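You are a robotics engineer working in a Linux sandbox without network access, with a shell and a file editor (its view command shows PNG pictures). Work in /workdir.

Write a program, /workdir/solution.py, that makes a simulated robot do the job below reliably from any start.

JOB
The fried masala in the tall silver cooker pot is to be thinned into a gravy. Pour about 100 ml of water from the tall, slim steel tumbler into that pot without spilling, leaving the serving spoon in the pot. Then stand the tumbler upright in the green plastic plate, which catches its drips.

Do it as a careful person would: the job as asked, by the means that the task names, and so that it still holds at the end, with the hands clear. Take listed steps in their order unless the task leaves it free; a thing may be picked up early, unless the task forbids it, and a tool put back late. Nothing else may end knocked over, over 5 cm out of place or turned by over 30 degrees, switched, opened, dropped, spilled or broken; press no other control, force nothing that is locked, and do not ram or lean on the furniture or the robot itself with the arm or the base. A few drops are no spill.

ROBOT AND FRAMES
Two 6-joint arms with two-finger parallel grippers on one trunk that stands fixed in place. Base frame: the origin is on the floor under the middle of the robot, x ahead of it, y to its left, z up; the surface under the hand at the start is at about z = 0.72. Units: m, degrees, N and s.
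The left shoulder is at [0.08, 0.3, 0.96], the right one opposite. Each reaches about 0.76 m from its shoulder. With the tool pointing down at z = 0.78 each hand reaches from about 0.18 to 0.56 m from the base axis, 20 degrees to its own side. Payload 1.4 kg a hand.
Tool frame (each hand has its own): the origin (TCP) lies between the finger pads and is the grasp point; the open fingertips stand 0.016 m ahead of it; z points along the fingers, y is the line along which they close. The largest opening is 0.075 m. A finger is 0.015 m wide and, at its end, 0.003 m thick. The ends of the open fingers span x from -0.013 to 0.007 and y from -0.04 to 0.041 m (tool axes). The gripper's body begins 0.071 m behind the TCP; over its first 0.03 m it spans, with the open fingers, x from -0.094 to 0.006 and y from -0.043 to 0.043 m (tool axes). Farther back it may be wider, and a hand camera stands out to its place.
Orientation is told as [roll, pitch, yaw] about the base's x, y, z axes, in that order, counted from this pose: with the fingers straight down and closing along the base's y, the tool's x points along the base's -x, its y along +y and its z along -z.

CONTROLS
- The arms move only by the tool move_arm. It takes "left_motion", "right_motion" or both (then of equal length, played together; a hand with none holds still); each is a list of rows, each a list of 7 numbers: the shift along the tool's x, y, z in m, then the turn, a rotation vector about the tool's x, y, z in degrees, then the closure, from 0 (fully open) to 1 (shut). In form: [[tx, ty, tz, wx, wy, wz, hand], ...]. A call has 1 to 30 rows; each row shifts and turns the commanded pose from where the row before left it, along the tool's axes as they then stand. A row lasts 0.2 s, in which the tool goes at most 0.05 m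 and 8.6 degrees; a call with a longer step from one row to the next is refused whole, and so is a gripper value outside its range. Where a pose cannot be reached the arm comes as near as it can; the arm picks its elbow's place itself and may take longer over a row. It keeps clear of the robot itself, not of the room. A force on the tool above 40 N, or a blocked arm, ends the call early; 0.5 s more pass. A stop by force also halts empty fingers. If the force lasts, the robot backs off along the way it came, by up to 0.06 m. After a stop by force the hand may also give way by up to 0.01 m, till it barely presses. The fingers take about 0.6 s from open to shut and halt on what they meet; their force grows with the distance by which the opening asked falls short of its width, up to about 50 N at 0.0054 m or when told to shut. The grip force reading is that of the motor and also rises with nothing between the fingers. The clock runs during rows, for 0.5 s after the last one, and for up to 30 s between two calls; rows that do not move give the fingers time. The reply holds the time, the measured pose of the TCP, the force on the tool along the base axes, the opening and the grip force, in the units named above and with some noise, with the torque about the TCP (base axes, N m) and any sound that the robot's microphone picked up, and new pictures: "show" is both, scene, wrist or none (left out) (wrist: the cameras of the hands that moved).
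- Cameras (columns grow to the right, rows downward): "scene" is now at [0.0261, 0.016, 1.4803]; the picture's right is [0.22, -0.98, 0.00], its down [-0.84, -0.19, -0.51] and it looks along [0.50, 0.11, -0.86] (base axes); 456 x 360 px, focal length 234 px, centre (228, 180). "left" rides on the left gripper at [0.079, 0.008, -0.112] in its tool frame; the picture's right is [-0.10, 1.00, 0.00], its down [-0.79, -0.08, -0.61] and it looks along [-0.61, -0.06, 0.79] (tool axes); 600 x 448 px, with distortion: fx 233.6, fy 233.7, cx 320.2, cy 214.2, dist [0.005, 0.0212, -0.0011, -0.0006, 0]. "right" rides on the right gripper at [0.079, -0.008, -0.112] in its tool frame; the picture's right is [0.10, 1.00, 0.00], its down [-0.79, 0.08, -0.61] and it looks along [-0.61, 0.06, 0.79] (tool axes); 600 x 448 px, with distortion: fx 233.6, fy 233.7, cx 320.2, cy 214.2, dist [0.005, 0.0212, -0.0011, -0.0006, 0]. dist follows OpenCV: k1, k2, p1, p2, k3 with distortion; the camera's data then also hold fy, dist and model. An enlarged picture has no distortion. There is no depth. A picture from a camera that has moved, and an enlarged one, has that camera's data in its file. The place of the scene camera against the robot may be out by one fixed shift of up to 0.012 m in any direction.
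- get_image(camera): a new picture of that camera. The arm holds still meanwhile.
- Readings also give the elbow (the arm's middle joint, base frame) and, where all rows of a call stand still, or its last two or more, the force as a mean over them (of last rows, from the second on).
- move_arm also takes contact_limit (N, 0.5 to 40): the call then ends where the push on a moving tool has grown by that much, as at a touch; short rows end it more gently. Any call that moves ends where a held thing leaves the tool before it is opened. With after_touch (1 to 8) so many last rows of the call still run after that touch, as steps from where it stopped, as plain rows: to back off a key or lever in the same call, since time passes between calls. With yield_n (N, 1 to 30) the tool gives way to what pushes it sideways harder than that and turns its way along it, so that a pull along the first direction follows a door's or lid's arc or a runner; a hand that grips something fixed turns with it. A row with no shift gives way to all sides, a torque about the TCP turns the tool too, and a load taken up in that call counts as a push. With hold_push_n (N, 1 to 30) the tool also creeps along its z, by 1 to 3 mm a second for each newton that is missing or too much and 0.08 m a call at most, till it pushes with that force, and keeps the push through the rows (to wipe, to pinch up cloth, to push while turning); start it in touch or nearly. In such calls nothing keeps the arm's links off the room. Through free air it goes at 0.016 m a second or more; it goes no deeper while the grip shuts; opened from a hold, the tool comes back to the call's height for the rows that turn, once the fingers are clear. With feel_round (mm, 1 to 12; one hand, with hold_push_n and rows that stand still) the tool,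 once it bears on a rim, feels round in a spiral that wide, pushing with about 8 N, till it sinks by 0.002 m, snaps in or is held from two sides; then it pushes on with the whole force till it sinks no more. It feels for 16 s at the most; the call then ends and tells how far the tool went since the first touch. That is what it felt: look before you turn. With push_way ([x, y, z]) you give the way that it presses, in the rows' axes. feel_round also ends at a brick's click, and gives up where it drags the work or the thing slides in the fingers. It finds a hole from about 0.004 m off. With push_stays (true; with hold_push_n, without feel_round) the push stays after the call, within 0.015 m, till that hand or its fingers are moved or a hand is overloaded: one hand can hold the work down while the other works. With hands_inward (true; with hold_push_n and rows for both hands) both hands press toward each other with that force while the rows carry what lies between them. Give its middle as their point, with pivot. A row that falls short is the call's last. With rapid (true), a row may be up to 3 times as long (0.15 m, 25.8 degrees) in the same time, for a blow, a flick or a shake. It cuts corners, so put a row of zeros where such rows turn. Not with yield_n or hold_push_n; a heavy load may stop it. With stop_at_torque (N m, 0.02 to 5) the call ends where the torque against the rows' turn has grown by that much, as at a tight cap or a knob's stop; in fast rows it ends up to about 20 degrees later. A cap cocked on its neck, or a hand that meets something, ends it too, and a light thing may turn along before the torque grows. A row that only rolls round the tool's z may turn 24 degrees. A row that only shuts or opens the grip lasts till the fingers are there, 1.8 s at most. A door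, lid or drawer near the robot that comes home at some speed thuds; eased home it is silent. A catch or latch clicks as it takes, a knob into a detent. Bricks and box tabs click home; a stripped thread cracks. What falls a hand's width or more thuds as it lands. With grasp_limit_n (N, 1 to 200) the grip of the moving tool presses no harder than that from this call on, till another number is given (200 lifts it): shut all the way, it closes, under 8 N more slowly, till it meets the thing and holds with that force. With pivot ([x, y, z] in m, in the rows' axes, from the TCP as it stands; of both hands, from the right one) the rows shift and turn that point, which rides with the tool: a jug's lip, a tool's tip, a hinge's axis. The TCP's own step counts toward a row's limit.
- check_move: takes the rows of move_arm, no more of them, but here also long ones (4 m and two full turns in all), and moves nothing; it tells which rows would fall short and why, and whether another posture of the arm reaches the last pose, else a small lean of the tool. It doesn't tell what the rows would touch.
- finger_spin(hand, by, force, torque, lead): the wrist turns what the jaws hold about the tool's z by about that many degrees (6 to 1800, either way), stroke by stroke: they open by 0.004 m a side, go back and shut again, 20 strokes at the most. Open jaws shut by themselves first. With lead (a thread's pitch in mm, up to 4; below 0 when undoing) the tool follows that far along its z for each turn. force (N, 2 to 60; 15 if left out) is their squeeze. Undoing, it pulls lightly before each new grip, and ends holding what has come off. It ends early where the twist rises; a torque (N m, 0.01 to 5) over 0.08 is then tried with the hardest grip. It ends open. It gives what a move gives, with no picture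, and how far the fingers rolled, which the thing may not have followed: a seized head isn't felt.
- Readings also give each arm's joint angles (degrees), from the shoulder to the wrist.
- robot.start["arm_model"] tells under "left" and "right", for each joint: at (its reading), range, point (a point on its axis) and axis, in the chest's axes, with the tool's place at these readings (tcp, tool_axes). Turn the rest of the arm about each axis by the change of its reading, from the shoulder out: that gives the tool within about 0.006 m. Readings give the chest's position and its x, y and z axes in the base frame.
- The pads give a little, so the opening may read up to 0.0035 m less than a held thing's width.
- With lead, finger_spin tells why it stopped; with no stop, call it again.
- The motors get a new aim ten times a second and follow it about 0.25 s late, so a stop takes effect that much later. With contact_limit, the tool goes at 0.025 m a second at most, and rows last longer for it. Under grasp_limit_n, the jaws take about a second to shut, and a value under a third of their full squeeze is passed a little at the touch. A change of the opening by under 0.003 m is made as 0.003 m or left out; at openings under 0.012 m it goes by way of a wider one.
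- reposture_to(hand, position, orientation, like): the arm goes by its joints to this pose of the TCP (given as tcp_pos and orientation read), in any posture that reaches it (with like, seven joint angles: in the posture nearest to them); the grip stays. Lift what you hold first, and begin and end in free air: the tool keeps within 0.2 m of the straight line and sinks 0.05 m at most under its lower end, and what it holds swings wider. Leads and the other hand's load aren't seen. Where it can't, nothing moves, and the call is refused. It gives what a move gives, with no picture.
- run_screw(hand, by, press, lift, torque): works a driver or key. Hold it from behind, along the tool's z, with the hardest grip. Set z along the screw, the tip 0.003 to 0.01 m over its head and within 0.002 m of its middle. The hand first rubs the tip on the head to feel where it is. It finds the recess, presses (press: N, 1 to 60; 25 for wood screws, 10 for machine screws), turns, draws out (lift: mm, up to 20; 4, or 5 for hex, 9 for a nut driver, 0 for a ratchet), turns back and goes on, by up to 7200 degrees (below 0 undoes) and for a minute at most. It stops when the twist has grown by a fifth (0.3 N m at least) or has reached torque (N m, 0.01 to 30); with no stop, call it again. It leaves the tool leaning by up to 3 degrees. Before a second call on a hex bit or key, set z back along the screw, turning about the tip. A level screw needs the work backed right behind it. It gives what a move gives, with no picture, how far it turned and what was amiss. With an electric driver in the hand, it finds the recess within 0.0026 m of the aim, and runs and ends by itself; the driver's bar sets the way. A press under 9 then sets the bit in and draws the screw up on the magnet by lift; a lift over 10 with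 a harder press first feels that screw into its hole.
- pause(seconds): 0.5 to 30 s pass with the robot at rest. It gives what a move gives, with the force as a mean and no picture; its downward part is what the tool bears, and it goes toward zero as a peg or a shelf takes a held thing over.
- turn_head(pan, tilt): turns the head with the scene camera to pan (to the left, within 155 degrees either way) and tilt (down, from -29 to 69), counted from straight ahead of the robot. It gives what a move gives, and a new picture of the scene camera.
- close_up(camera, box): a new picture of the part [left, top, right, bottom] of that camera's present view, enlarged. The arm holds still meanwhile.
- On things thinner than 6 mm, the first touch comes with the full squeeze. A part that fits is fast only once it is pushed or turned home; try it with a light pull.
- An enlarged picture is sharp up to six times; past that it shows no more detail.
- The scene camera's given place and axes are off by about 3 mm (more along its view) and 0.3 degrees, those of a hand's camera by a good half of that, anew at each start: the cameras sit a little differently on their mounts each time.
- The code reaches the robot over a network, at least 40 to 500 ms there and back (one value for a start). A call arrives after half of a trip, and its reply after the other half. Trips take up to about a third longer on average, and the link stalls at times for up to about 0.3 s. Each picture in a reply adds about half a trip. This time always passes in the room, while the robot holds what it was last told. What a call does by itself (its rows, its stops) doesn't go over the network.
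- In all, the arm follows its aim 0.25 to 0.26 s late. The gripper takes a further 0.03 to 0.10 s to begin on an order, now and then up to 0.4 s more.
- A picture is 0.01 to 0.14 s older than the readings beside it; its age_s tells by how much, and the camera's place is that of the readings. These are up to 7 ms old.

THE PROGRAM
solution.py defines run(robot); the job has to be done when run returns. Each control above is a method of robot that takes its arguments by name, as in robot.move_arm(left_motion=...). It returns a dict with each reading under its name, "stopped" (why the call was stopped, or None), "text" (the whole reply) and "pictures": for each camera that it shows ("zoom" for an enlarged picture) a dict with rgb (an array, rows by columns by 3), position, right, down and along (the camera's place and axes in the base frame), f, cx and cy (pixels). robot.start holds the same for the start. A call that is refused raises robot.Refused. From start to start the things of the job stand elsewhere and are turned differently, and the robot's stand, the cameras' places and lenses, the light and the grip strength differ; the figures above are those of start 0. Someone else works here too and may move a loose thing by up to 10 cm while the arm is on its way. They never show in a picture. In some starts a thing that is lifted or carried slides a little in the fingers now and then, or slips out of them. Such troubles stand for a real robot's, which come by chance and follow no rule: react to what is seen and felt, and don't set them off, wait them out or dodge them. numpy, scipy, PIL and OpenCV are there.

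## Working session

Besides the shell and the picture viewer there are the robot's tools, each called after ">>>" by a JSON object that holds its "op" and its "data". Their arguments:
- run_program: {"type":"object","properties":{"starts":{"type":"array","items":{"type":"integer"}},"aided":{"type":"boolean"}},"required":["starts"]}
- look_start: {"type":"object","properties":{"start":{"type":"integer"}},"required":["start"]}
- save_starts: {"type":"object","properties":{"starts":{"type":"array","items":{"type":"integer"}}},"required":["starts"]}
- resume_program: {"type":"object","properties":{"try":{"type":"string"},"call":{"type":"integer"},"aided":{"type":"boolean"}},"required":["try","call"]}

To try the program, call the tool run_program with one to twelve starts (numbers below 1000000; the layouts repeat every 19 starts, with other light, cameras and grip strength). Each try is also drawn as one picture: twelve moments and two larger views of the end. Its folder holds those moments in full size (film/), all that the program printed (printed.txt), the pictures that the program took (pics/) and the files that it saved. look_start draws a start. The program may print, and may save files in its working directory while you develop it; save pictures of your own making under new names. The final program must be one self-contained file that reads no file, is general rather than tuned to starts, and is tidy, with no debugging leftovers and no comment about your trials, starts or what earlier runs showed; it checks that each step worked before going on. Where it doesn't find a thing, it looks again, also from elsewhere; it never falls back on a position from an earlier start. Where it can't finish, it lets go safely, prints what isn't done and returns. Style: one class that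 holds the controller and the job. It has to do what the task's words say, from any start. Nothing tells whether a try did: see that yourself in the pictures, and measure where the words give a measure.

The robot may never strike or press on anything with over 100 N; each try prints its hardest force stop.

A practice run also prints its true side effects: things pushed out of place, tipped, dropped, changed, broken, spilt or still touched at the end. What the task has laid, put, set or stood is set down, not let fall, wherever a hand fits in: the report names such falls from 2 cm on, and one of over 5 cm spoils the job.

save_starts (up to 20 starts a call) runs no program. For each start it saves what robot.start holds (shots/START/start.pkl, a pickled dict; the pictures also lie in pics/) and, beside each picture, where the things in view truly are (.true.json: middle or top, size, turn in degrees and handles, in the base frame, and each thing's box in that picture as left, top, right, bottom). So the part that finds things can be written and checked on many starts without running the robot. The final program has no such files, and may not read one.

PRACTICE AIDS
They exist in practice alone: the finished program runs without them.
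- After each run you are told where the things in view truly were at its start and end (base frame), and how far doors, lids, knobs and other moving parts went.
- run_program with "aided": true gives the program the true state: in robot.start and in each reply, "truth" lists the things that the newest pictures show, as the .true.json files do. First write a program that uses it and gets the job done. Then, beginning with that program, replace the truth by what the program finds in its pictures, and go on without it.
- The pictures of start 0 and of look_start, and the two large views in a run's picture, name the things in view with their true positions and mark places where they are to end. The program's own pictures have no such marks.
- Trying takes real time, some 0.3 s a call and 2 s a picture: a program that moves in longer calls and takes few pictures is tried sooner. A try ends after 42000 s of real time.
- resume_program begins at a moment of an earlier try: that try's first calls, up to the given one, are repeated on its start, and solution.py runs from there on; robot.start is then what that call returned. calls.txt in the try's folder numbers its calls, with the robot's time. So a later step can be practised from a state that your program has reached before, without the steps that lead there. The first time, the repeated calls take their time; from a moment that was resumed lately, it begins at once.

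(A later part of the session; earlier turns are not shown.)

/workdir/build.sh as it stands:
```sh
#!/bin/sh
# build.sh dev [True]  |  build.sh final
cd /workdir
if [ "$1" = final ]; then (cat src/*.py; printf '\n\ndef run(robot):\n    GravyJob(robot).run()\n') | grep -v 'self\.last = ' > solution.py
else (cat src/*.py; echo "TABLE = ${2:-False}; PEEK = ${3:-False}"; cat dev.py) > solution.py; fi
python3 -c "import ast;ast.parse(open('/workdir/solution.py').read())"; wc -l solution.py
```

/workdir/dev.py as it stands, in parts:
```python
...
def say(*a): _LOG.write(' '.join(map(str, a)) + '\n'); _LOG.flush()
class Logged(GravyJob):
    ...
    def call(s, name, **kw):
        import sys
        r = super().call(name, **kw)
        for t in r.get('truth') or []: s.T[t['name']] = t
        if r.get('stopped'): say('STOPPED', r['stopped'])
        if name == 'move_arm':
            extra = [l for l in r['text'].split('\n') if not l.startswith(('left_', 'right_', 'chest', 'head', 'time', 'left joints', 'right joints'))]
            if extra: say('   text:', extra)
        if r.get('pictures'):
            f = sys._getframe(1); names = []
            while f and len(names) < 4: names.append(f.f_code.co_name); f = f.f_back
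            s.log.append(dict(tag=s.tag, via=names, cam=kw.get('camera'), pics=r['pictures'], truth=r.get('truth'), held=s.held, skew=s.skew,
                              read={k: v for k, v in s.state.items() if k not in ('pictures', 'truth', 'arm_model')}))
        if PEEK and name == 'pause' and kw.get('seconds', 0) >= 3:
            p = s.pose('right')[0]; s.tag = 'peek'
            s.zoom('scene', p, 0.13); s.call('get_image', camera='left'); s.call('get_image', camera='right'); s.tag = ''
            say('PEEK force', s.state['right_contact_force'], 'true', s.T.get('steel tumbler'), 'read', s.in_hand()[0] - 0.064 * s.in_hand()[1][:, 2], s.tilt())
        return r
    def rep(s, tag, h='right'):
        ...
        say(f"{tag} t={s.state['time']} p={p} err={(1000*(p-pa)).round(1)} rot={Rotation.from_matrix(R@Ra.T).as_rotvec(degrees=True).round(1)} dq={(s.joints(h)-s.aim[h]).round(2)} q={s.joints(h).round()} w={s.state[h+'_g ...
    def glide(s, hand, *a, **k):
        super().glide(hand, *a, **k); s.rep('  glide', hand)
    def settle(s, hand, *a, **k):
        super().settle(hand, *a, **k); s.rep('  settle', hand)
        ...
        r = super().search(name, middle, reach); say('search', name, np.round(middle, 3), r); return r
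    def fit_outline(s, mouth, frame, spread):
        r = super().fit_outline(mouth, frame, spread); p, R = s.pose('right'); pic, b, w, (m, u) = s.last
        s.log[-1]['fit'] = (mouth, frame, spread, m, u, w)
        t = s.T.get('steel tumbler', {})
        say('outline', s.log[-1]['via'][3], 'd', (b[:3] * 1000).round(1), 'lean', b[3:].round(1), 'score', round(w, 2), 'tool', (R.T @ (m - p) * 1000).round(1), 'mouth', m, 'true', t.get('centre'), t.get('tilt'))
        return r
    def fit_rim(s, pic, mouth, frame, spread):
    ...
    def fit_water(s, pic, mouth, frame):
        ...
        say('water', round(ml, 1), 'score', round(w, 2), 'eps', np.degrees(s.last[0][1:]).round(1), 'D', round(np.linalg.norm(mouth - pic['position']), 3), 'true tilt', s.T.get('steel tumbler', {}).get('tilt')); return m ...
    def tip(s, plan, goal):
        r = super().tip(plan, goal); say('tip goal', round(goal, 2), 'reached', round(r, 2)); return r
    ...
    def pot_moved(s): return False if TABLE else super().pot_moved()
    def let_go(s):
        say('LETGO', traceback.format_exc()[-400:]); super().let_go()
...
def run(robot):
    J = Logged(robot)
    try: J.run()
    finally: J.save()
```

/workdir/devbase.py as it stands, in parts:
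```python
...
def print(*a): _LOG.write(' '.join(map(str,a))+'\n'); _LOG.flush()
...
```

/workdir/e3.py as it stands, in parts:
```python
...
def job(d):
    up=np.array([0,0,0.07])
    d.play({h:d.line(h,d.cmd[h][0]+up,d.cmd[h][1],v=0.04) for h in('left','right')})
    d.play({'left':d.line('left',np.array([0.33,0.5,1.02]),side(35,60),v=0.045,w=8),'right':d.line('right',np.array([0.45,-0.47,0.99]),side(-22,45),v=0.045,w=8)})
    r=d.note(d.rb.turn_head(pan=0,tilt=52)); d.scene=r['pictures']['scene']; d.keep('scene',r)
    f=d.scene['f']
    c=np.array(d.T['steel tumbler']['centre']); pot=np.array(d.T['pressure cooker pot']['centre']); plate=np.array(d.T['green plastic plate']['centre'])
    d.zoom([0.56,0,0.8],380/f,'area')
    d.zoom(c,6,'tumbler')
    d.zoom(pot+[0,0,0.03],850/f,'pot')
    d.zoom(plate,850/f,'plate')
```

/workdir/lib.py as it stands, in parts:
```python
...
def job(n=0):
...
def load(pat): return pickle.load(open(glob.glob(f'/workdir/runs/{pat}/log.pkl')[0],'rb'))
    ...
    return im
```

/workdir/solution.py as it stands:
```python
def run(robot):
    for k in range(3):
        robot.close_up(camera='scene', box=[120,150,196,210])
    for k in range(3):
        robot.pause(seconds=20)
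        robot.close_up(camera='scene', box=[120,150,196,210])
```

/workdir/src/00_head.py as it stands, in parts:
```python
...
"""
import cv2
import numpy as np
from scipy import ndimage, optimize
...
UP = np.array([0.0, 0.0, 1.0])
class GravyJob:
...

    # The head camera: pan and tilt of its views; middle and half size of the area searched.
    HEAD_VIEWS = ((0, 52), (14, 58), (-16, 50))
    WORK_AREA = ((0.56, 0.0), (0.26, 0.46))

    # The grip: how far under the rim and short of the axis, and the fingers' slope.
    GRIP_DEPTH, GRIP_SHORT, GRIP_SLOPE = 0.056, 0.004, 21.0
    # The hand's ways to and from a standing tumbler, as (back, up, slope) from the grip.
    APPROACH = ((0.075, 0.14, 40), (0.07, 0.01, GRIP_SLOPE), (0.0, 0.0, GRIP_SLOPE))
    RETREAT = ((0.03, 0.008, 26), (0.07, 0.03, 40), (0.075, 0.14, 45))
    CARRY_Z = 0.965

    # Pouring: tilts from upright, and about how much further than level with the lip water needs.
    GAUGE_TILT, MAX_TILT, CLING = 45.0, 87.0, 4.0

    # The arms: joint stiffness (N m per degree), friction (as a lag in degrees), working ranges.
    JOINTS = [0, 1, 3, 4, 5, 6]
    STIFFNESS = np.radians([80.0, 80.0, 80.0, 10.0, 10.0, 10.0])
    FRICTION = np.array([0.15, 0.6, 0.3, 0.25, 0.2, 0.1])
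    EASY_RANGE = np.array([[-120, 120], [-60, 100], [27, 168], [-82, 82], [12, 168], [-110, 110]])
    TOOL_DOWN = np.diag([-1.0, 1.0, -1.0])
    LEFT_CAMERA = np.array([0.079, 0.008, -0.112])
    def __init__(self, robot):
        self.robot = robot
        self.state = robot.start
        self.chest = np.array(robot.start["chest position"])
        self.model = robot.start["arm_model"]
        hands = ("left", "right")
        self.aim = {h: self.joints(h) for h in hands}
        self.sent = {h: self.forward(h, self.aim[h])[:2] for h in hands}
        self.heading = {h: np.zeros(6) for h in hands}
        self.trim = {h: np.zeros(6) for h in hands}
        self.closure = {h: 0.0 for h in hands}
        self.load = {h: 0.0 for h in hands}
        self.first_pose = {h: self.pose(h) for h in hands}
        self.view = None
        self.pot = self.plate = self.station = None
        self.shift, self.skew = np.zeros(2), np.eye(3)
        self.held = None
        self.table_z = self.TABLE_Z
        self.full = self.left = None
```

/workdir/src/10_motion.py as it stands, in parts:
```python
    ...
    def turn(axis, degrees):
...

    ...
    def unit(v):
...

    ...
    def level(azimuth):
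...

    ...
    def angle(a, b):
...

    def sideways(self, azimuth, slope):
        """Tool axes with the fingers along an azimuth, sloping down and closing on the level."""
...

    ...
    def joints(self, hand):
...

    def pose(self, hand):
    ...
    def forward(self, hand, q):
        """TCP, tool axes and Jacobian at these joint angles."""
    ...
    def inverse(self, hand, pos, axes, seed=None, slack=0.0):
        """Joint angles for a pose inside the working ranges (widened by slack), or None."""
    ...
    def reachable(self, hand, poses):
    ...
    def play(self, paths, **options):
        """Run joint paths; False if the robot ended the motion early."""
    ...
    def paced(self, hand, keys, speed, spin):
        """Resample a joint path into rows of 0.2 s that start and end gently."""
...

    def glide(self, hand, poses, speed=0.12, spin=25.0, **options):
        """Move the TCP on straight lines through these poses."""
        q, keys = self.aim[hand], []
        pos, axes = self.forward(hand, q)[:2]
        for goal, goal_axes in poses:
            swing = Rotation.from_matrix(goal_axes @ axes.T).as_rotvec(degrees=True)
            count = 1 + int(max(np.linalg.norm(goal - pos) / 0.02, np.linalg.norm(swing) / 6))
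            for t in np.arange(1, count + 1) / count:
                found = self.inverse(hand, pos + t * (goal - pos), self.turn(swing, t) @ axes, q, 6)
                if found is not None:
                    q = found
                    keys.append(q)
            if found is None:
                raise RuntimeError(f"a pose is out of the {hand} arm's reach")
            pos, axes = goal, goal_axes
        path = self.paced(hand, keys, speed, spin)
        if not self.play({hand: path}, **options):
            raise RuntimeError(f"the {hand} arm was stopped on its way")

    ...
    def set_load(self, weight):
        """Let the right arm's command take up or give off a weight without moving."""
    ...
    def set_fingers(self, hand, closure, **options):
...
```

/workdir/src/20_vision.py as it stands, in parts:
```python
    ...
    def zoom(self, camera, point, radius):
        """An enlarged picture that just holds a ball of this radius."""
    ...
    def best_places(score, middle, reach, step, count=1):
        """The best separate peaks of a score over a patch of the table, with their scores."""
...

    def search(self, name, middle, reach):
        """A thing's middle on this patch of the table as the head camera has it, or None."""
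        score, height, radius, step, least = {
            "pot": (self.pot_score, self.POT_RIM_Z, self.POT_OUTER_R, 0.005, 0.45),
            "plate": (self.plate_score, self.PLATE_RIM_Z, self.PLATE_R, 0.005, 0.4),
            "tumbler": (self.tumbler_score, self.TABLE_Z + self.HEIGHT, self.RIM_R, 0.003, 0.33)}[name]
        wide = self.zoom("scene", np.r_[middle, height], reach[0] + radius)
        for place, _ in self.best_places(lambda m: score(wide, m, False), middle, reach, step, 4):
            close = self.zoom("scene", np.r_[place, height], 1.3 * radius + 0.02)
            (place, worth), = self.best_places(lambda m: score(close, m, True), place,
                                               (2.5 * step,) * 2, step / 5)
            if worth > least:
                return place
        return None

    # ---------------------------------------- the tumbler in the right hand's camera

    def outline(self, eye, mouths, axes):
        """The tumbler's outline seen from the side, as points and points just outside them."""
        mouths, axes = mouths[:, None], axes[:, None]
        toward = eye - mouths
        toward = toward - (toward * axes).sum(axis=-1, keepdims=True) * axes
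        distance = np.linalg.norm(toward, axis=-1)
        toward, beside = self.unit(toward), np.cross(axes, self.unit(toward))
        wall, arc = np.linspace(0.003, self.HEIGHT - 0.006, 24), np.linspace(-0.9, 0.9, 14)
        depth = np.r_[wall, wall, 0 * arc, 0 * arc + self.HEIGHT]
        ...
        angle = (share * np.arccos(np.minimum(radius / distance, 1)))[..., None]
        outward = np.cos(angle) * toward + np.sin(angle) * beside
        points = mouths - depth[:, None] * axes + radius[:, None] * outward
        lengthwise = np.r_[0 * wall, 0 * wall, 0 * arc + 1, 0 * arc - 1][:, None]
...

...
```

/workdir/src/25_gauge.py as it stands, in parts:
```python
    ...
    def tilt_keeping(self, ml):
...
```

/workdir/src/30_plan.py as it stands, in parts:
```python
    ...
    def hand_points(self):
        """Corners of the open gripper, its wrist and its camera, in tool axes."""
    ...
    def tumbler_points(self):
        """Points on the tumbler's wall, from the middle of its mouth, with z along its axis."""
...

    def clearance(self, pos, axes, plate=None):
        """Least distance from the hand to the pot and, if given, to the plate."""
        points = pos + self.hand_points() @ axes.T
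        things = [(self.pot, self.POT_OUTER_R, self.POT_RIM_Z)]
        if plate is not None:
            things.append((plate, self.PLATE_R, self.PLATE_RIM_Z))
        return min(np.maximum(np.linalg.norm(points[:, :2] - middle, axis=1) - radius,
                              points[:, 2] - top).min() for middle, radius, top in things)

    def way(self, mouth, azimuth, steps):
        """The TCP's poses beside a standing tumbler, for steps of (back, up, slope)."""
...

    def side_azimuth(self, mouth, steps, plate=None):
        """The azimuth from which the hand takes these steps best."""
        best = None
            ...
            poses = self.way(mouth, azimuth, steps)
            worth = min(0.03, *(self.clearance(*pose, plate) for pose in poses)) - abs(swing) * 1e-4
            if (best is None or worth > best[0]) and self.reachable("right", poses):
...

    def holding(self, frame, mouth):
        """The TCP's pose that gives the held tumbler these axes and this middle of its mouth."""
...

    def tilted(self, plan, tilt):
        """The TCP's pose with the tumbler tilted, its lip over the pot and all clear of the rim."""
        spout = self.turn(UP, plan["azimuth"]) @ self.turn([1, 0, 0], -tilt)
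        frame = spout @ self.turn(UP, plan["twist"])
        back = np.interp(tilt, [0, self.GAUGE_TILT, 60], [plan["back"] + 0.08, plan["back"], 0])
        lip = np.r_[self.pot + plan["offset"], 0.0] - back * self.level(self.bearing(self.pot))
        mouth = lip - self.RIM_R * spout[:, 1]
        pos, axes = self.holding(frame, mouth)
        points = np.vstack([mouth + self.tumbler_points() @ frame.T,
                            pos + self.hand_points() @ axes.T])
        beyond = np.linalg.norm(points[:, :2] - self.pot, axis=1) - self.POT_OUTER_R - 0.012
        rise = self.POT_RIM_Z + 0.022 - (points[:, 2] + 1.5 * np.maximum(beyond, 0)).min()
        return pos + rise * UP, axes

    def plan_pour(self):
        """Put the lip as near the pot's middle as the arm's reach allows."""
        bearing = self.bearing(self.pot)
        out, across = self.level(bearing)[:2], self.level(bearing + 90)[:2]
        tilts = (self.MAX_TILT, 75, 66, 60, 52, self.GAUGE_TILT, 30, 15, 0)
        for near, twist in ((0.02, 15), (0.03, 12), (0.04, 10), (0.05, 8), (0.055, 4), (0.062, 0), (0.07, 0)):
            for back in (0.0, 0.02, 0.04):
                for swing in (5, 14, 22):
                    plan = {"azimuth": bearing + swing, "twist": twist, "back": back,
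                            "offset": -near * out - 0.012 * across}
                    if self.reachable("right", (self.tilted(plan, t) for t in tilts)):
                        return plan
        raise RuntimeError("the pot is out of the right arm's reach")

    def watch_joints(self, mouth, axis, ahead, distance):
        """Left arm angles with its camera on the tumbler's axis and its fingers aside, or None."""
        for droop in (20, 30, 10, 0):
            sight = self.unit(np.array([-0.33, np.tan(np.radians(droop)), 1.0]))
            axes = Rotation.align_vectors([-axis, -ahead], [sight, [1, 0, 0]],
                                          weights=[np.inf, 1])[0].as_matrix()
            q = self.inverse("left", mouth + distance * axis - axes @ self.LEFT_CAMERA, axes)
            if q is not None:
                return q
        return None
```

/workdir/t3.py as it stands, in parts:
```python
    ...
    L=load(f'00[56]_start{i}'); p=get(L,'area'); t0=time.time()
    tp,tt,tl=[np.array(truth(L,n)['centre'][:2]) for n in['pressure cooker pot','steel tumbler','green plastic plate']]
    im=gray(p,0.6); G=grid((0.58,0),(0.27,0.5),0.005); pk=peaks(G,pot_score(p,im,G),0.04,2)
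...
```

View /workdir/pics/c.png

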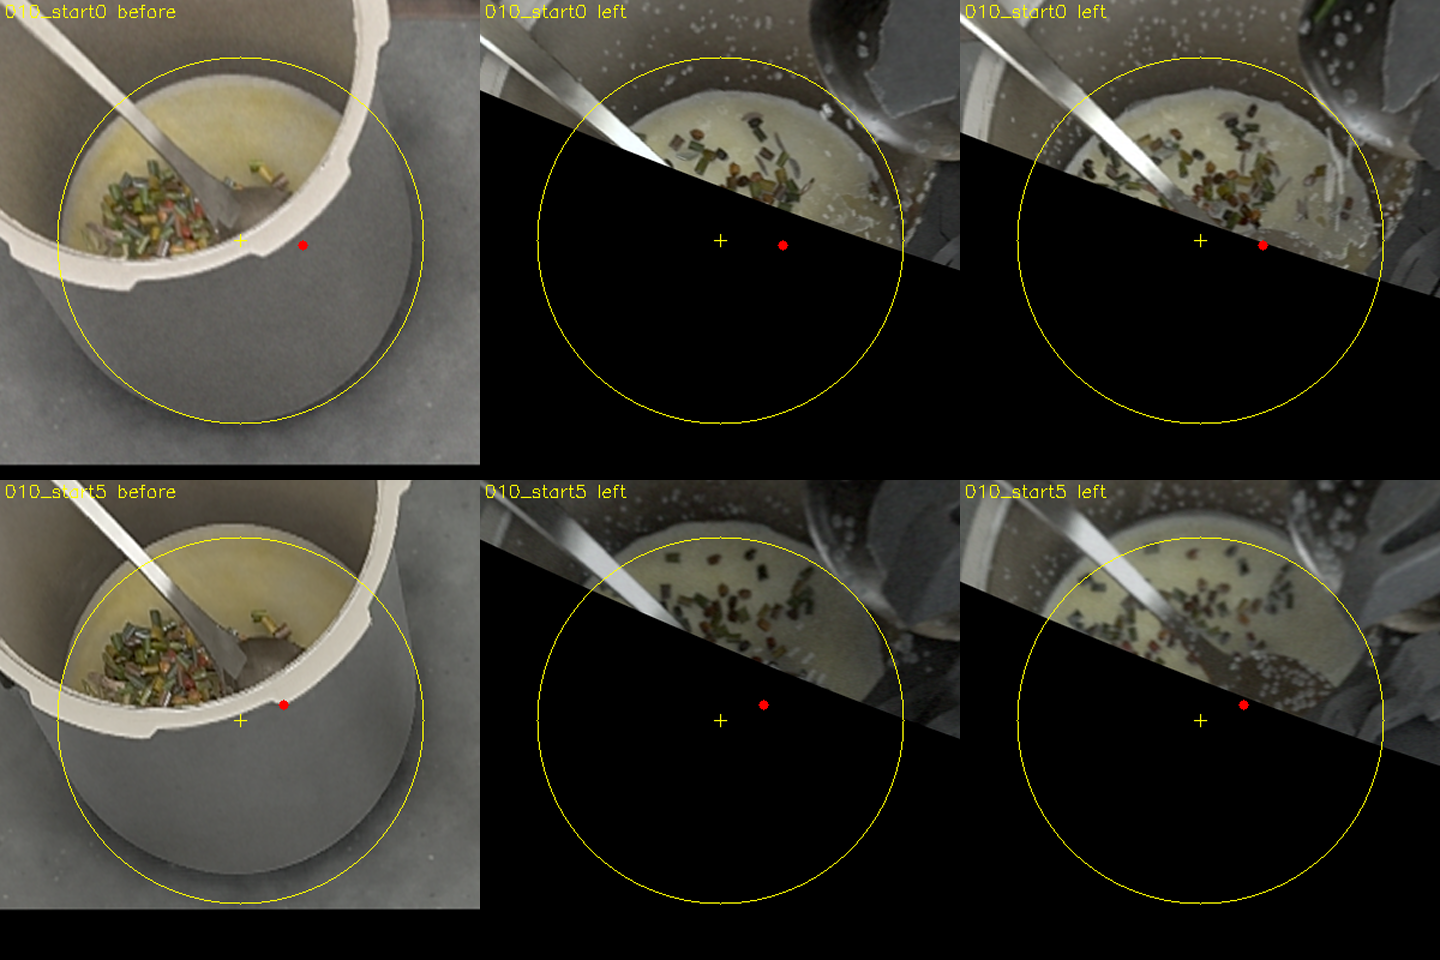

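```bash
cd /workdir; cp -r src src_v1; python3 - <<'E'
import re,json,glob
# spoon pose relative to the pot over all layouts
S=set()
for n in range(19):
    T={}
    for f in glob.glob(f'shots/{n}/**/*.true.json',recursive=True):
        d=json.load(open(f)); d=d if isinstance(d,list) else d.get('things',d.get('truth',[]))
        for t in d: T[t['name']]=t
    p,s=T.get('pressure cooker pot'),T.get('steel serving spoon')
    if p and s: S.add((round(s['centre'][0]-p['centre'][0],3),round(s['centre'][1]-p['centre'][1],3),s['yaw']))
print(S)
def sub(f,a,b):
    s=open(f).read(); assert s.count(a)==1,(f,a,s.count(a)); open(f,'w').write(s.replace(a,b))
H='src/00_head.py'
sub(H,"APPROACH = ((0.075, 0.14, 40),","APPROACH = ((0.08, 0.125, 54),")
sub(H,"45.0, 87.0, 4.0","45.0, 87.0, 2.8")
sub(H,"        self.pot = self.plate = self.station = None\n","        self.seen_at = {}\n        self.station = self.plan = None\n")
M='src/10_motion.py'
sub(M,'''    def glide(self, hand, poses, speed=0.12, spin=25.0, **options):
        """Move the TCP on straight lines through these poses."""
        q, keys = self.aim[hand], []
        pos, axes = self.forward(hand, q)[:2]
''','''    def arc(self, hand, q):
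        """The path that takes an empty hand joint by joint to these joint angles."""
        if q is None:
            raise RuntimeError(f"a pose is out of the {hand} arm's reach")
        return self.paced(hand, np.linspace(self.aim[hand], q, 12)[1:], 0.2, 35.0)

    def swing(self, **goals):
        if not self.play({hand: self.arc(hand, q) for hand, q in goals.items()}):
            raise RuntimeError("an arm was stopped on its way")

    def glide(self, poses, speed=0.12, spin=25.0, left=None):
        """Move the right TCP on straight lines through poses, and the left arm to joint angles."""
        hand = "right"
        q, keys = self.aim[hand], []
        pos, axes = self.forward(hand, q)[:2]
''')
s=open(M).read()
a=s.index("        path = self.paced(hand, keys, speed, spin)"); b=s.index("    def settle(")
s=s[:a]+'''        paths = {hand: self.paced(hand, keys, speed, spin)}
        if left is not None:
            paths["left"] = self.arc("left", left)
        if not self.play(paths):
            raise RuntimeError("an arm was stopped on its way")

'''+s[b:]
open(M,'w').write(s)
V='src/20_vision.py'
s=open(V).read()
a=s.index("    def search(self"); b=s.index("    # ---------------------------------------- the tumbler in the right")
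s=s[:a]+'''    def looks(self, name):
        """How to tell a thing: its score, height, radius, search step and least score."""
        return {"pot": (self.pot_score, self.POT_RIM_Z, self.POT_OUTER_R, 0.005, 0.45),
                "plate": (self.plate_score, self.PLATE_RIM_Z, self.PLATE_R, 0.005, 0.4),
                "tumbler": (self.tumbler_score, self.TABLE_Z + self.HEIGHT, self.RIM_R, 0.003, 0.33)}[name]

    def inspect(self, name, place, leniency=1.0):
        """A thing's middle in a close view of this place, or None."""
        score, height, radius, step, least = self.looks(name)
        close = self.zoom("scene", np.r_[place, height], 1.3 * radius + 0.02)
        (place, worth), = self.best_places(lambda m: score(close, m, True), place,
                                           (2.5 * step,) * 2, step / 5)
        self.last = worth
        return place if worth * leniency > least else None

    def search(self, name, middle, reach):
        """A thing's middle on this patch of the table, or None."""
        score, height, radius, step, _ = self.looks(name)
        wide = self.zoom("scene", np.r_[middle, height], reach[0] + radius)
        for guess, _ in self.best_places(lambda m: score(wide, m, False), middle, reach, step, 4):
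            place = self.inspect(name, guess)
            if place is not None:
                return place
        return None

'''+s[b:]
s=s.replace('''        toward = eye - mouths
        toward = toward - (toward * axes).sum(axis=-1, keepdims=True) * axes
''','''        above = ((eye - mouths) * axes).sum(axis=-1, keepdims=True)
        toward = eye - mouths - above * axes
''').replace('''        outward = np.cos(angle) * toward + np.sin(angle) * beside
''','''        near = np.where((above > 0) & (depth[:, None] == 0), -1, 1)
        outward = near * np.cos(angle) * toward + np.sin(angle) * beside
''')
open(V,'w').write(s)
P='src/30_plan.py'
s=open(P).read()
s=s.replace('''    def clearance(self, pos, axes, plate=None):
        """Least distance from the hand to the pot and, if given, to the plate."""
        points = pos + self.hand_points() @ axes.T
        things = [(self.pot, self.POT_OUTER_R, self.POT_RIM_Z)]
        if plate is not None:
            things.append((plate, self.PLATE_R, self.PLATE_RIM_Z))
''','''    def place(self, name):
        """Where a thing was last seen, as the right hand has it."""
        return self.seen_at[name] + self.shift

    def clearance(self, pos, axes):
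        """Least distance from the hand to the pot and the plate."""
        points = pos + self.hand_points() @ axes.T
        things = ((self.place("pot"), self.POT_OUTER_R, self.POT_RIM_Z),
                  (self.place("plate"), self.PLATE_R, self.PLATE_RIM_Z))
''').replace("def side_azimuth(self, mouth, steps, plate=None)","def side_azimuth(self, mouth, steps)").replace("self.clearance(*pose, plate)","self.clearance(*pose)")
a=s.index("    def tilted(")
s=s[:a]+'''    def tilted(self, plan, tilt):
        """The TCP's pose with the tumbler tilted, its lip over the pot and all clear of the rim."""
        pot = self.place("pot")
        spout = self.turn(UP, plan["azimuth"]) @ self.turn([1, 0, 0], -tilt)
        frame = spout @ self.turn(UP, plan["twist"])
        back = np.interp(tilt, [0, self.GAUGE_TILT, 58], [plan["back"] + 0.08, plan["back"], 0])
        lip = np.r_[pot, 0.0] + plan["offset"] - back * self.level(self.bearing(pot))
        mouth = lip - self.RIM_R * spout[:, 1]
        pos, axes = self.holding(frame, mouth)
        points = np.vstack([mouth + self.tumbler_points() @ frame.T,
                            pos + self.hand_points() @ axes.T])
        beyond = np.linalg.norm(points[:, :2] - pot, axis=1) - self.POT_OUTER_R - 0.012
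        rise = self.POT_RIM_Z + 0.02 - (points[:, 2] + 1.5 * np.maximum(beyond, 0)).min()
        return pos + rise * UP, axes

    def plan_pour(self):
        """A way to pour that both arms reach, at best with the whole tumbler over the pot.

        The lip is put on the near side and past the middle, where the water misses the spoon.
        The twist about the tumbler's axis keeps the lower finger out of the trickle.
        """
        bearing = self.bearing(self.place("pot"))
        tilts = (self.MAX_TILT, 75, 66, 58, 52, self.GAUGE_TILT, 30, 15, 0)
        for near, past, twist in ((0.025, 0.03, 15), (0.032, 0.028, 12), (0.04, 0.024, 10), (0.05, 0.018, 8),
                                  (0.057, 0.012, 4), (0.064, 0.004, 0), (0.07, 0.0, 0)):
            offset = past * self.level(bearing + 90) - near * self.level(bearing)
            for back, swing in itertools.product((0.0, 0.02, 0.04), (5, 14, -4, 22)):
                plan = {"azimuth": bearing + swing, "twist": twist, "back": back, "offset": offset}
                if (self.reachable("right", (self.tilted(plan, t) for t in tilts))
                        and any(self.watch_joints(plan, self.tilted(plan, self.GAUGE_TILT), distance)
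                                is not None for distance in self.GAUGE_DISTANCES)):
                    return plan
        raise RuntimeError("the pot is out of the arms' reach")

    def watch_joints(self, plan, pose, distance):
        """Left arm angles with its camera on the tumbler's axis and its fingers aside, or None."""
        mouth, frame = self.in_hand(pose)
        for droop in (20, 30, 10, 0):
            sight = self.unit(np.array([-0.33, np.tan(np.radians(droop)), 1.0]))
            axes = Rotation.align_vectors([-frame[:, 2], -self.level(plan["azimuth"])],
                                          [sight, [1, 0, 0]], weights=[np.inf, 1])[0].as_matrix()
            q = self.inverse("left", mouth + distance * frame[:, 2] - axes @ self.LEFT_CAMERA, axes)
            if q is not None:
                return q
        return None
'''
open(P,'w').write(s)
sub(H,"import cv2\n","import itertools\n\nimport cv2\n")
sub(H,"45.0, 87.0, 2.8\n","45.0, 87.0, 2.8\n    GAUGE_DISTANCES = (0.21, 0.17, 0.25, 0.19)\n")
E
cat > src/50_job.py <<'E'

    # ------------------------------------------------------------ looking around

    def parked(self, hand):
        """Joint angles that leave the head camera a clear view of the table."""
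        if hand == "left":
            return self.inverse(hand, np.array([0.33, 0.5, 1.02]), self.sideways(35, 60))
        return self.inverse(hand, self.ASIDE, self.sideways(self.bearing(self.ASIDE), 45))

    def park(self):
        poses = {hand: self.pose(hand) for hand in self.aim}
        self.swing(**{hand: self.inverse(hand, pos + 0.07 * UP, axes, slack=6)
                      for hand, (pos, axes) in poses.items()})
        self.swing(**{hand: self.parked(hand) for hand in poses})
        self.turn_head(*self.HEAD_VIEWS[0])

    def turn_head(self, pan, tilt):
        self.view = self.call("turn_head", pan=pan, tilt=tilt)["pictures"]["scene"]

    def find(self, name, near=None):
        """Note where a thing is: sought near a place first, then all over the table in each view."""
        place = None if near is None else self.search(name, near, (0.125, 0.125))
        for view in self.HEAD_VIEWS:
            if place is None:
                self.turn_head(*view)
                place = self.search(name, *self.WORK_AREA)
        if place is None:
            raise RuntimeError(f"the {name} was not found")
        self.seen_at[name] = place

    def still_there(self, name):
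        """Whether a thing, which the arm may partly hide, shows where it was last seen."""
        place = self.inspect(name, self.seen_at[name], leniency=1.7)
        return place is not None and np.linalg.norm(place - self.seen_at[name]) < 0.007

    def arrive(self, name, go):
        """Go to a thing; if it does not show there, take the arm aside and look for it again."""
        for _ in range(4):
            go()
            if self.still_there(name):
                return
            before = self.seen_at[name]
            self.carry_aside()
            self.find(name, before)
            if np.linalg.norm(self.seen_at[name] - before) < 0.007:
                return go()
        raise RuntimeError(f"the {name} does not stay in one place")

    # -------------------------------------------------------- taking the tumbler

    def gripping(self):
        return self.closure["right"] > 0 and 0.048 < self.state["right_gripper_width"] < 0.069

    def in_hand(self, pose=None):
        """The held tumbler's mouth and axes, now or with the TCP at this pose."""
        pos, axes = pose or self.pose("right")
        return pos + axes @ self.held[0], axes @ self.held[1]

    def sight_standing(self, spread, level=False):
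        """Correct the station by the right camera; the upright tumbler shows the hand's skew."""
        (mouth, azimuth), (pos, axes) = self.station, self.pose("right")
        to_seen = axes @ self.skew.T @ axes.T
        seen = self.fit_outline(pos + to_seen @ (mouth - pos), to_seen @ self.turn(UP, azimuth), spread)
        if seen is None:
            raise RuntimeError("the hand's camera does not show the tumbler where it was")
        if level:
            self.skew = Rotation.align_vectors([axes.T @ UP], [axes.T @ seen[1]])[0].as_matrix()
        middle = pos + axes @ self.skew @ axes.T @ (seen[0] - self.GRIP_DEPTH * seen[1] - pos)
        self.station = middle + self.GRIP_DEPTH * UP, azimuth

    def sight_held(self):
        """Check that the tumbler is still held, and measure how it now sits in the fingers."""
        if not self.gripping():
            raise RuntimeError("the tumbler is no longer in the fingers")
        (mouth, frame), (pos, axes) = self.held, self.pose("right")
        axes = axes @ self.skew.T
        seen = self.fit_outline(pos + axes @ mouth, axes @ frame, (0.002, 0.0015, 0.008, 0.7, 2.5))
        if seen is not None:
            lean = Rotation.align_vectors([axes.T @ seen[1]], [frame[:, 2]])[0].as_matrix()
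            self.held = axes.T @ (seen[0] - pos), lean @ frame

    def reach_tumbler(self):
        """Bring the open fingers round the tumbler, looking at it anew before each step."""
        self.shift, self.skew = np.zeros(2), np.eye(3)
        for name in ("pot", "plate", "tumbler"):
            self.find(name)
        mouth = np.r_[self.place("tumbler"), self.TABLE_Z + self.HEIGHT]
        self.station = mouth, self.side_azimuth(mouth, self.APPROACH)
        self.swing(right=self.inverse("right", *self.way(*self.station, self.APPROACH)[0], slack=6))
        self.sight_standing((0.013, 0.013, 0.01, 3.0, 3.0), level=True)
        self.glide(self.way(*self.station, self.APPROACH[1:2]))
        self.sight_standing((0.01, 0.01, 0.008, 3.0, 3.0), level=True)
        place = self.search("tumbler", self.station[0][:2], (0.03, 0.03))
        self.seen_at["tumbler"] = self.seen_at["tumbler"] if place is None else place
        for back, spread in ((0.048, (0.004, 0.005, 0.003, 1.5, 1.5)), (0.022, (0.002, 0.003, 0.002, 1.0, 1.0)),
                             (0.0, (0.0015, 0.002, 0.0015, 1.0, 1.0))):
            self.glide(self.way(*self.station, [(back, 0, self.GRIP_SLOPE)]), speed=0.04)
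            self.settle("right")
            self.sight_standing(spread, level=back > 0.03)

    def grasp(self):
        self.reach_tumbler()
        self.set_fingers("right", 1.0, grasp_limit_n=40)
        if not self.gripping():
            raise RuntimeError("the fingers did not close on the tumbler")
        (mouth, azimuth), (pos, axes) = self.station, self.pose("right")
        self.held = axes.T @ (mouth - pos), axes.T @ self.turn(UP, azimuth)
        self.table_z = mouth[2] - self.HEIGHT
        if np.linalg.norm(mouth[:2] - self.seen_at["tumbler"]) < 0.03:
            self.shift = mouth[:2] - self.seen_at["tumbler"]
        self.set_load(self.weight())
        self.glide([(pos + 0.03 * UP, axes)], speed=0.04)
        self.sight_held()
        self.glide([(np.r_[pos[:2], self.CARRY_Z], axes)])

    def take_tumbler(self):
        for tries_left in (3, 2, 1, 0):
            try:
                return self.grasp()
            except RuntimeError:
                self.let_go()
                if not tries_left:
                    raise

    # ------------------------------------------------------------------- pouring

    def weight(self):
        return self.EMPTY_WEIGHT + 0.0098 * (150 if self.left is None else self.left)

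    def tilt(self):
        return self.angle(self.in_hand()[1][:, 2], UP)

    def tilt_to(self, goal, spin=25.0):
        now = self.tilt()
        tilts = np.linspace(now, goal, 2 + int(abs(goal - now) / 8))[1:]
        self.glide([self.tilted(self.plan, t) for t in tilts], spin=spin)

    def carry_to_pot(self):
        """Bring the tumbler over the pot, at its gauging tilt."""
        self.plan = self.plan_pour()
        self.glide([self.tilted(self.plan, min(self.tilt(), self.GAUGE_TILT))])
        self.tilt_to(self.GAUGE_TILT)

    def watch(self, distance):
        """Bring the left camera this far from the tumbler's mouth; False if it cannot get there."""
        self.closure["left"] = 1.0
        q = self.watch_joints(self.plan, self.pose("right"), distance)
        if q is not None:
            self.swing(left=q)
        return q is not None

    def gauge(self, expected=None):
        """The water in the tumbler; an unclear or unexpected reading is taken again."""
        readings = []
        for distance in self.GAUGE_DISTANCES:
            if not self.watch(distance):
                continue
            mouth, frame = self.in_hand()
            mouth = self.fit_rim(self.zoom("left", mouth, 0.075), mouth, frame, 0.013)[0]
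            picture = self.zoom("left", mouth, 0.043)
            mouth, rim_worth = self.fit_rim(picture, mouth, frame, 0.002)
            ml, water_worth = self.fit_water(picture, mouth, frame)
            if rim_worth > 0.35 and water_worth > 0.3:
                if water_worth > 0.4 and expected is not None and abs(ml - expected) < 10:
                    return ml
                agreeing = [other for other in readings if abs(other - ml) < 6]
                if agreeing:
                    return float(np.mean(agreeing + [ml]))
                readings.append(ml)
        raise RuntimeError("the water in the tumbler cannot be measured")

    def tip(self, goal):
        """Tilt slowly to this angle, let the water run and tilt back; gives the angle reached."""
        self.tilt_to(self.tilt_keeping(self.left), spin=15.0)
        self.tilt_to(goal, spin=5.0)
        short = goal - self.tilt()
        if short > 0.4:
            self.tilt_to(goal + short, spin=5.0)
        self.call("pause", seconds=1.5 if short > 0.4 else 2.5)
        reached = self.tilt()
        self.tilt_to(self.GAUGE_TILT)
        return reached

    def pour(self):
        """Pour a little short of the amount, measure what is left, and top up if need be."""
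        self.arrive("pot", self.carry_to_pot)
        self.full = self.left = self.gauge()
        cling, aim = self.CLING, self.WANTED_ML - 2
        for _ in range(4):
            self.sight_held()
            if not self.still_there("pot"):
                self.swing(left=self.parked("left"))
                self.arrive("pot", self.carry_to_pot)
            wanted = self.full - aim
            reached = self.tip(min(self.tilt_keeping(wanted) + cling, self.MAX_TILT))
            before, self.left = self.left, self.gauge(wanted)
            self.load["right"] = self.weight()
            if self.full - self.left > self.WANTED_ML - 8:
                break
            cling = reached - self.tilt_keeping(self.left) if before - self.left > 3 else cling + 1.5
        if abs(self.full - self.left - self.WANTED_ML) > 15:
            raise RuntimeError(f"{self.full - self.left:.0f} ml were poured")

    # ------------------------------------------------------ setting the tumbler down

    def carry(self, poses):
        """Raise the tumbler upright clear of the pot and carry it on; the left arm makes way."""
        (pos, axes), frame = self.pose("right"), self.in_hand()[1]
        upright = Rotation.align_vectors([UP], [frame[:, 2]])[0].as_matrix() @ axes
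        back = 0.06 * self.level(self.bearing(pos)) if self.tilt() > 20 else 0.0
        brisk = self.left is not None and self.left < 80
        self.glide([(np.r_[pos[:2], self.CARRY_Z + 0.01] - back, upright), *poses],
                   speed=0.18 if brisk else 0.12, spin=35 if brisk else 25, left=self.parked("left"))

    def carry_aside(self):
        frame = self.turn(UP, self.bearing(self.ASIDE))
        self.carry([self.holding(frame, self.ASIDE + self.GRIP_DEPTH * UP)])

    def carry_to(self, place, floor_z):
        """Bring the tumbler high above a place, then down near it."""
        mouth = np.r_[place, floor_z + self.HEIGHT]
        self.station = mouth, self.side_azimuth(mouth, self.APPROACH[-1:] + self.RETREAT)
        pos, axes = self.holding(self.turn(UP, self.station[1]), mouth)
        self.carry([(np.r_[pos[:2], self.CARRY_Z], axes), (pos + 0.035 * UP, axes)])
        self.sight_held()

    def carry_to_plate(self):
        self.carry_to(self.place("plate"), self.table_z + self.PLATE_FLOOR_Z - self.TABLE_Z)

    def lower(self):
        """Lower the tumbler at the station until the hand no longer follows its aim."""
        pos, axes = self.holding(self.turn(UP, self.station[1]), self.station[0])
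        miss = self.pose("right")[0] - self.forward("right", self.aim["right"])[0]
        for depth in np.arange(0.011, 0.04, 0.005):
            self.glide([(pos - depth * UP - miss, axes)], speed=0.03)
            if self.pose("right")[0][2] > pos[2] - depth + 0.007:
                return
        raise RuntimeError("the tumbler did not touch down")

    def release(self):
        """Open the right hand, draw it back from the station and park it."""
        self.aim["right"], self.heading["right"] = self.joints("right"), np.zeros(6)
        self.set_load(0.0)
        self.set_fingers("right", 0.0)
        pos = self.pose("right")[0]
        if pos[2] < 0.88:
            mouth, azimuth = self.station
            back = (mouth - pos) @ self.level(azimuth) - self.GRIP_SHORT
            if back < 0.02:
                mouth = pos + self.GRIP_DEPTH * UP + self.GRIP_SHORT * self.level(azimuth)
            steps = [step for step in self.RETREAT if step[0] > min(back, 0.06)]
            self.glide(self.way(mouth, azimuth, steps), speed=0.09)
        self.swing(right=self.parked("right"))

    def let_go(self):
        """Set down at the station what the right hand holds, and take the hand away."""
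        if self.gripping() and self.in_hand()[0][2] > self.station[0][2] + 0.008:
            self.carry_to(self.station[0][:2], self.station[0][2] - self.HEIGHT)
            self.lower()
        self.release()

    def stand_in_plate(self):
        for _ in range(3):
            if not self.gripping():
                self.take_tumbler()
            self.arrive("plate", self.carry_to_plate)
            self.lower()
            self.release()
            self.find("plate", self.seen_at["plate"])
            self.find("tumbler", self.seen_at["plate"])
            if np.linalg.norm(self.seen_at["tumbler"] - self.seen_at["plate"]) < 0.028:
                return
        raise RuntimeError("it was not seen standing in the plate")

    # ------------------------------------------------------------------- the job

    def attempt(self, what, *steps):
        try:
            for step in steps:
                step()
        except (RuntimeError, self.robot.Refused) as trouble:
            print(f"Not done: {what} ({trouble}).")
            return False
        return True

    def run(self):
        if not self.attempt("the whole job", self.park, self.take_tumbler):
            return
        if self.attempt("pouring about 100 ml into the pot", self.pour):
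            print(f"Poured {self.full - self.left:.0f} ml into the pot.")
        if self.attempt("standing the tumbler in the plate", self.stand_in_plate):
            print("The tumbler stands in the plate.")
        else:
            self.attempt("putting the tumbler down", self.let_go)
E
python3 - <<'E'
s=open('/workdir/src/00_head.py').read()
s=s.replace("    CARRY_Z = 0.965\n","    CARRY_Z, ASIDE = 0.965, np.array([0.45, -0.47, 0.99])\n")
open('/workdir/src/00_head.py','w').write(s)
s=open('/workdir/dev.py').read()
s=s.replace('''    def glide(s, hand, *a, **k):
        super().glide(hand, *a, **k); s.rep('  glide', hand)''','''    def glide(s, *a, **k):
        super().glide(*a, **k); s.rep('  glide')''')
s=s.replace("    def fit_outline(","""    def inspect(s, name, place, leniency=1.0):
        r = super().inspect(name, place, leniency); say('  inspect', name, place, r, 'score', round(s.last, 2), 'LENIENT' * (leniency > 1)); return r
    def fit_outline(""")
a=s.index("    def tip(s"); b=s.index("    def let_go(s)")
s=s[:a]+'''    def tip(s, goal):
        say('TIP at', s.state['time'])
        if MODE == 'dry':
            s.tilt_to(55); s.tilt_to(45); s.dry = True; return goal
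        r = super().tip(goal); say('tip goal', round(goal, 2), 'reached', round(r, 2)); return r
    def gauge(s, expected=None):
        if getattr(s, 'dry', False): s.full += 100; return s.left
        return super().gauge(expected)
    def plan_pour(s):
        if MODE == 'table': s.seen_at['pot'] = np.array([0.55, 0.0])
        r = super().plan_pour(); say('plan', s.place('pot'), r); return r
    def still_there(s, name): return True if MODE == 'table' and name == 'pot' else super().still_there(name)
'''+s[b:]
s=s.replace("    try: J.run()\n","""    try:
        J.run(); say('END at', J.state['time']); J.tag = 'end'
        if 'pot' in J.seen_at: J.zoom('scene', np.r_[J.seen_at['pot'], 0.78], 0.17)
""")
open('/workdir/dev.py','w').write(s)
b=open('/workdir/build.sh').read()
b=b.replace('TABLE = ${2:-False}',"MODE = '${2:-real}'")
open('/workdir/build.sh','w').write(b)
E
cat > t5.py <<'E'
from lib import *
J=job(0); J.aim={h:J.parked(h) for h in J.aim}; print(J.aim)
R=J.sideways(0,21); J.held=(R.T@np.array([.004,0,.056]),R.T)
J.seen_at={'plate':np.array([.5,-.2])}
for x,y in [(.53,.15),(.53,.2),(.53,.25),(.58,.15),(.58,.2),(.58,.25),(.6,.265),(.63,.15),(.63,.2),(.645,.215),(.63,.25),(.68,.15),(.45,.15),(.48,.3),(.55,.33),(.56,.07)]:
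    J.seen_at['pot']=np.array([x,y]); t=time.time()
    try:
        p=J.plan_pour(); pose=J.tilted(p,45)
        print(x,y,'swing',round(p['azimuth']-J.bearing((x,y))),'twist',p['twist'],'back',p['back'],p['offset'],[J.watch_joints(p,pose,d) is not None for d in J.GAUGE_DISTANCES],'lipz',[round(J.in_hand(J.tilted(p,a))[0][2]-.033*np.sin(np.radians(a)),3) for a in (64,72,80)],round(time.time()-t,1))
    except RuntimeError as e: print(x,y,e)
J.seen_at['pot']=np.array([.58,.25])
for y in (-.15,-.05,.05):
    o=[]
    for x in (.33,.38,.42,.5,.6,.68,.71,.74,.77):
        try: o.append(round(J.side_azimuth(np.array([x,y,.848]),J.APPROACH)-J.bearing((x,y))))
        except RuntimeError: o.append(None)
    print(y,o)
f=J.turn(UP,J.bearing(J.ASIDE)); print(J.inverse('right',*J.holding(f,J.ASIDE+.056*UP)))
E
python3 t5.py; grep -l . shots/*/start.pkl | wc -l
```

```text
{(0.017, 0.032, 61.0)}
{'left': array([-36.753,  -3.673, 101.355,  52.334,  89.123,  -1.516]), 'right': array([-23.569,   3.585, 107.533,  23.882,  89.995,  -0.007])}
0.53 0.15 swing 5 twist 15 back 0.0 [-0.039  0.004  0.   ] [True, True, True, True] lipz [np.float64(0.93), np.float64(0.913), np.float64(0.896)] 0.0
0.53 0.2 swing 5 twist 15 back 0.0 [-0.039  0.002  0.   ] [True, True, True, True] lipz [np.float64(0.93), np.float64(0.913), np.float64(0.896)] 0.0
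0.53 0.25 swing 5 twist 15 back 0.0 [-0.039  0.     0.   ] [True, True, True, True] lipz [np.float64(0.93), np.float64(0.913), np.float64(0.896)] 0.0
0.58 0.15 swing 5 twist 15 back 0.0 [-0.039  0.006  0.   ] [True, True, True, True] lipz [np.float64(0.93), np.float64(0.913), np.float64(0.896)] 0.0
0.58 0.2 swing 5 twist 15 back 0.0 [-0.039  0.004  0.   ] [True, True, True, True] lipz [np.float64(0.93), np.float64(0.913), np.float64(0.896)] 0.0
0.58 0.25 swing 5 twist 12 back 0.0 [-0.042 -0.004  0.   ] [True, True, True, True] lipz [np.float64(0.93), np.float64(0.914), np.float64(0.897)] 0.2
0.6 0.265 swing 5 twist 8 back 0.0 [-0.048 -0.024  0.   ] [True, True, True, True] lipz [np.float64(0.931), np.float64(0.914), np.float64(0.9)] 0.3
0.63 0.15 swing 5 twist 15 back 0.0 [-0.038  0.008  0.   ] [True, True, True, True] lipz [np.float64(0.93), np.float64(0.913), np.float64(0.896)] 0.1
0.63 0.2 swing 5 twist 12 back 0.0 [-0.043 -0.     0.   ] [True, True, True, True] lipz [np.float64(0.93), np.float64(0.914), np.float64(0.897)] 0.2
0.645 0.215 swing 5 twist 8 back 0.0 [-0.049 -0.02   0.   ] [True, True, True, True] lipz [np.float64(0.931), np.float64(0.914), np.float64(0.9)] 0.3
0.63 0.25 swing 5 twist 4 back 0.0 [-0.049 -0.031  0.   ] [True, True, True, True] lipz [np.float64(0.931), np.float64(0.914), np.float64(0.904)] 0.4
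0.68 0.15 swing 5 twist 12 back 0.04 [-0.042  0.004  0.   ] [True, False, True, True] lipz [np.float64(0.93), np.float64(0.914), np.float64(0.897)] 0.4
0.45 0.15 swing 5 twist 15 back 0.0 [-0.039  0.001  0.   ] [True, True, True, True] lipz [np.float64(0.93), np.float64(0.913), np.float64(0.896)] 0.0
0.48 0.3 swing 5 twist 15 back 0.0 [-0.039 -0.003  0.   ] [True, True, True, True] lipz [np.float64(0.93), np.float64(0.913), np.float64(0.896)] 0.0
0.55 0.33 swing 5 twist 4 back 0.02 [-0.044 -0.038  0.   ] [True, True, True, True] lipz [np.float64(0.931), np.float64(0.914), np.float64(0.904)] 0.4
0.56 0.07 swing 5 twist 15 back 0.0 [-0.038  0.009  0.   ] [True, True, True, True] lipz [np.float64(0.93), np.float64(0.913), np.float64(0.896)] 0.0
-0.15 [-40, -40, -25, 0, -55, 0, -25, None, None]
-0.05 [-40, -25, -12, 0, -25, -12, None, None, None]
0.05 [-12, 0, 0, 0, 0, None, None, None, None]
[-23.57   -8.027 136.167 -17.14   89.992  -0.005]
19
```

```bash
cd /workdir; sed -i 's/APPROACH = ((0.08, 0.125, 54),/APPROACH = ((0.115, 0.115, 44),/' src/00_head.py; python3 t5.py | tail -4; ./build.sh dev dry
```

```text
-0.15 [-40, -40, -25, 0, -55, -40, -40, 0, 25]
-0.05 [-40, -25, -12, 0, -25, -25, -25, -25, None]
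0.05 [-12, 0, 0, 0, 0, 0, 0, None, None]
[-23.57   -8.027 136.167 -17.14   89.992  -0.005]
1003 solution.py
```

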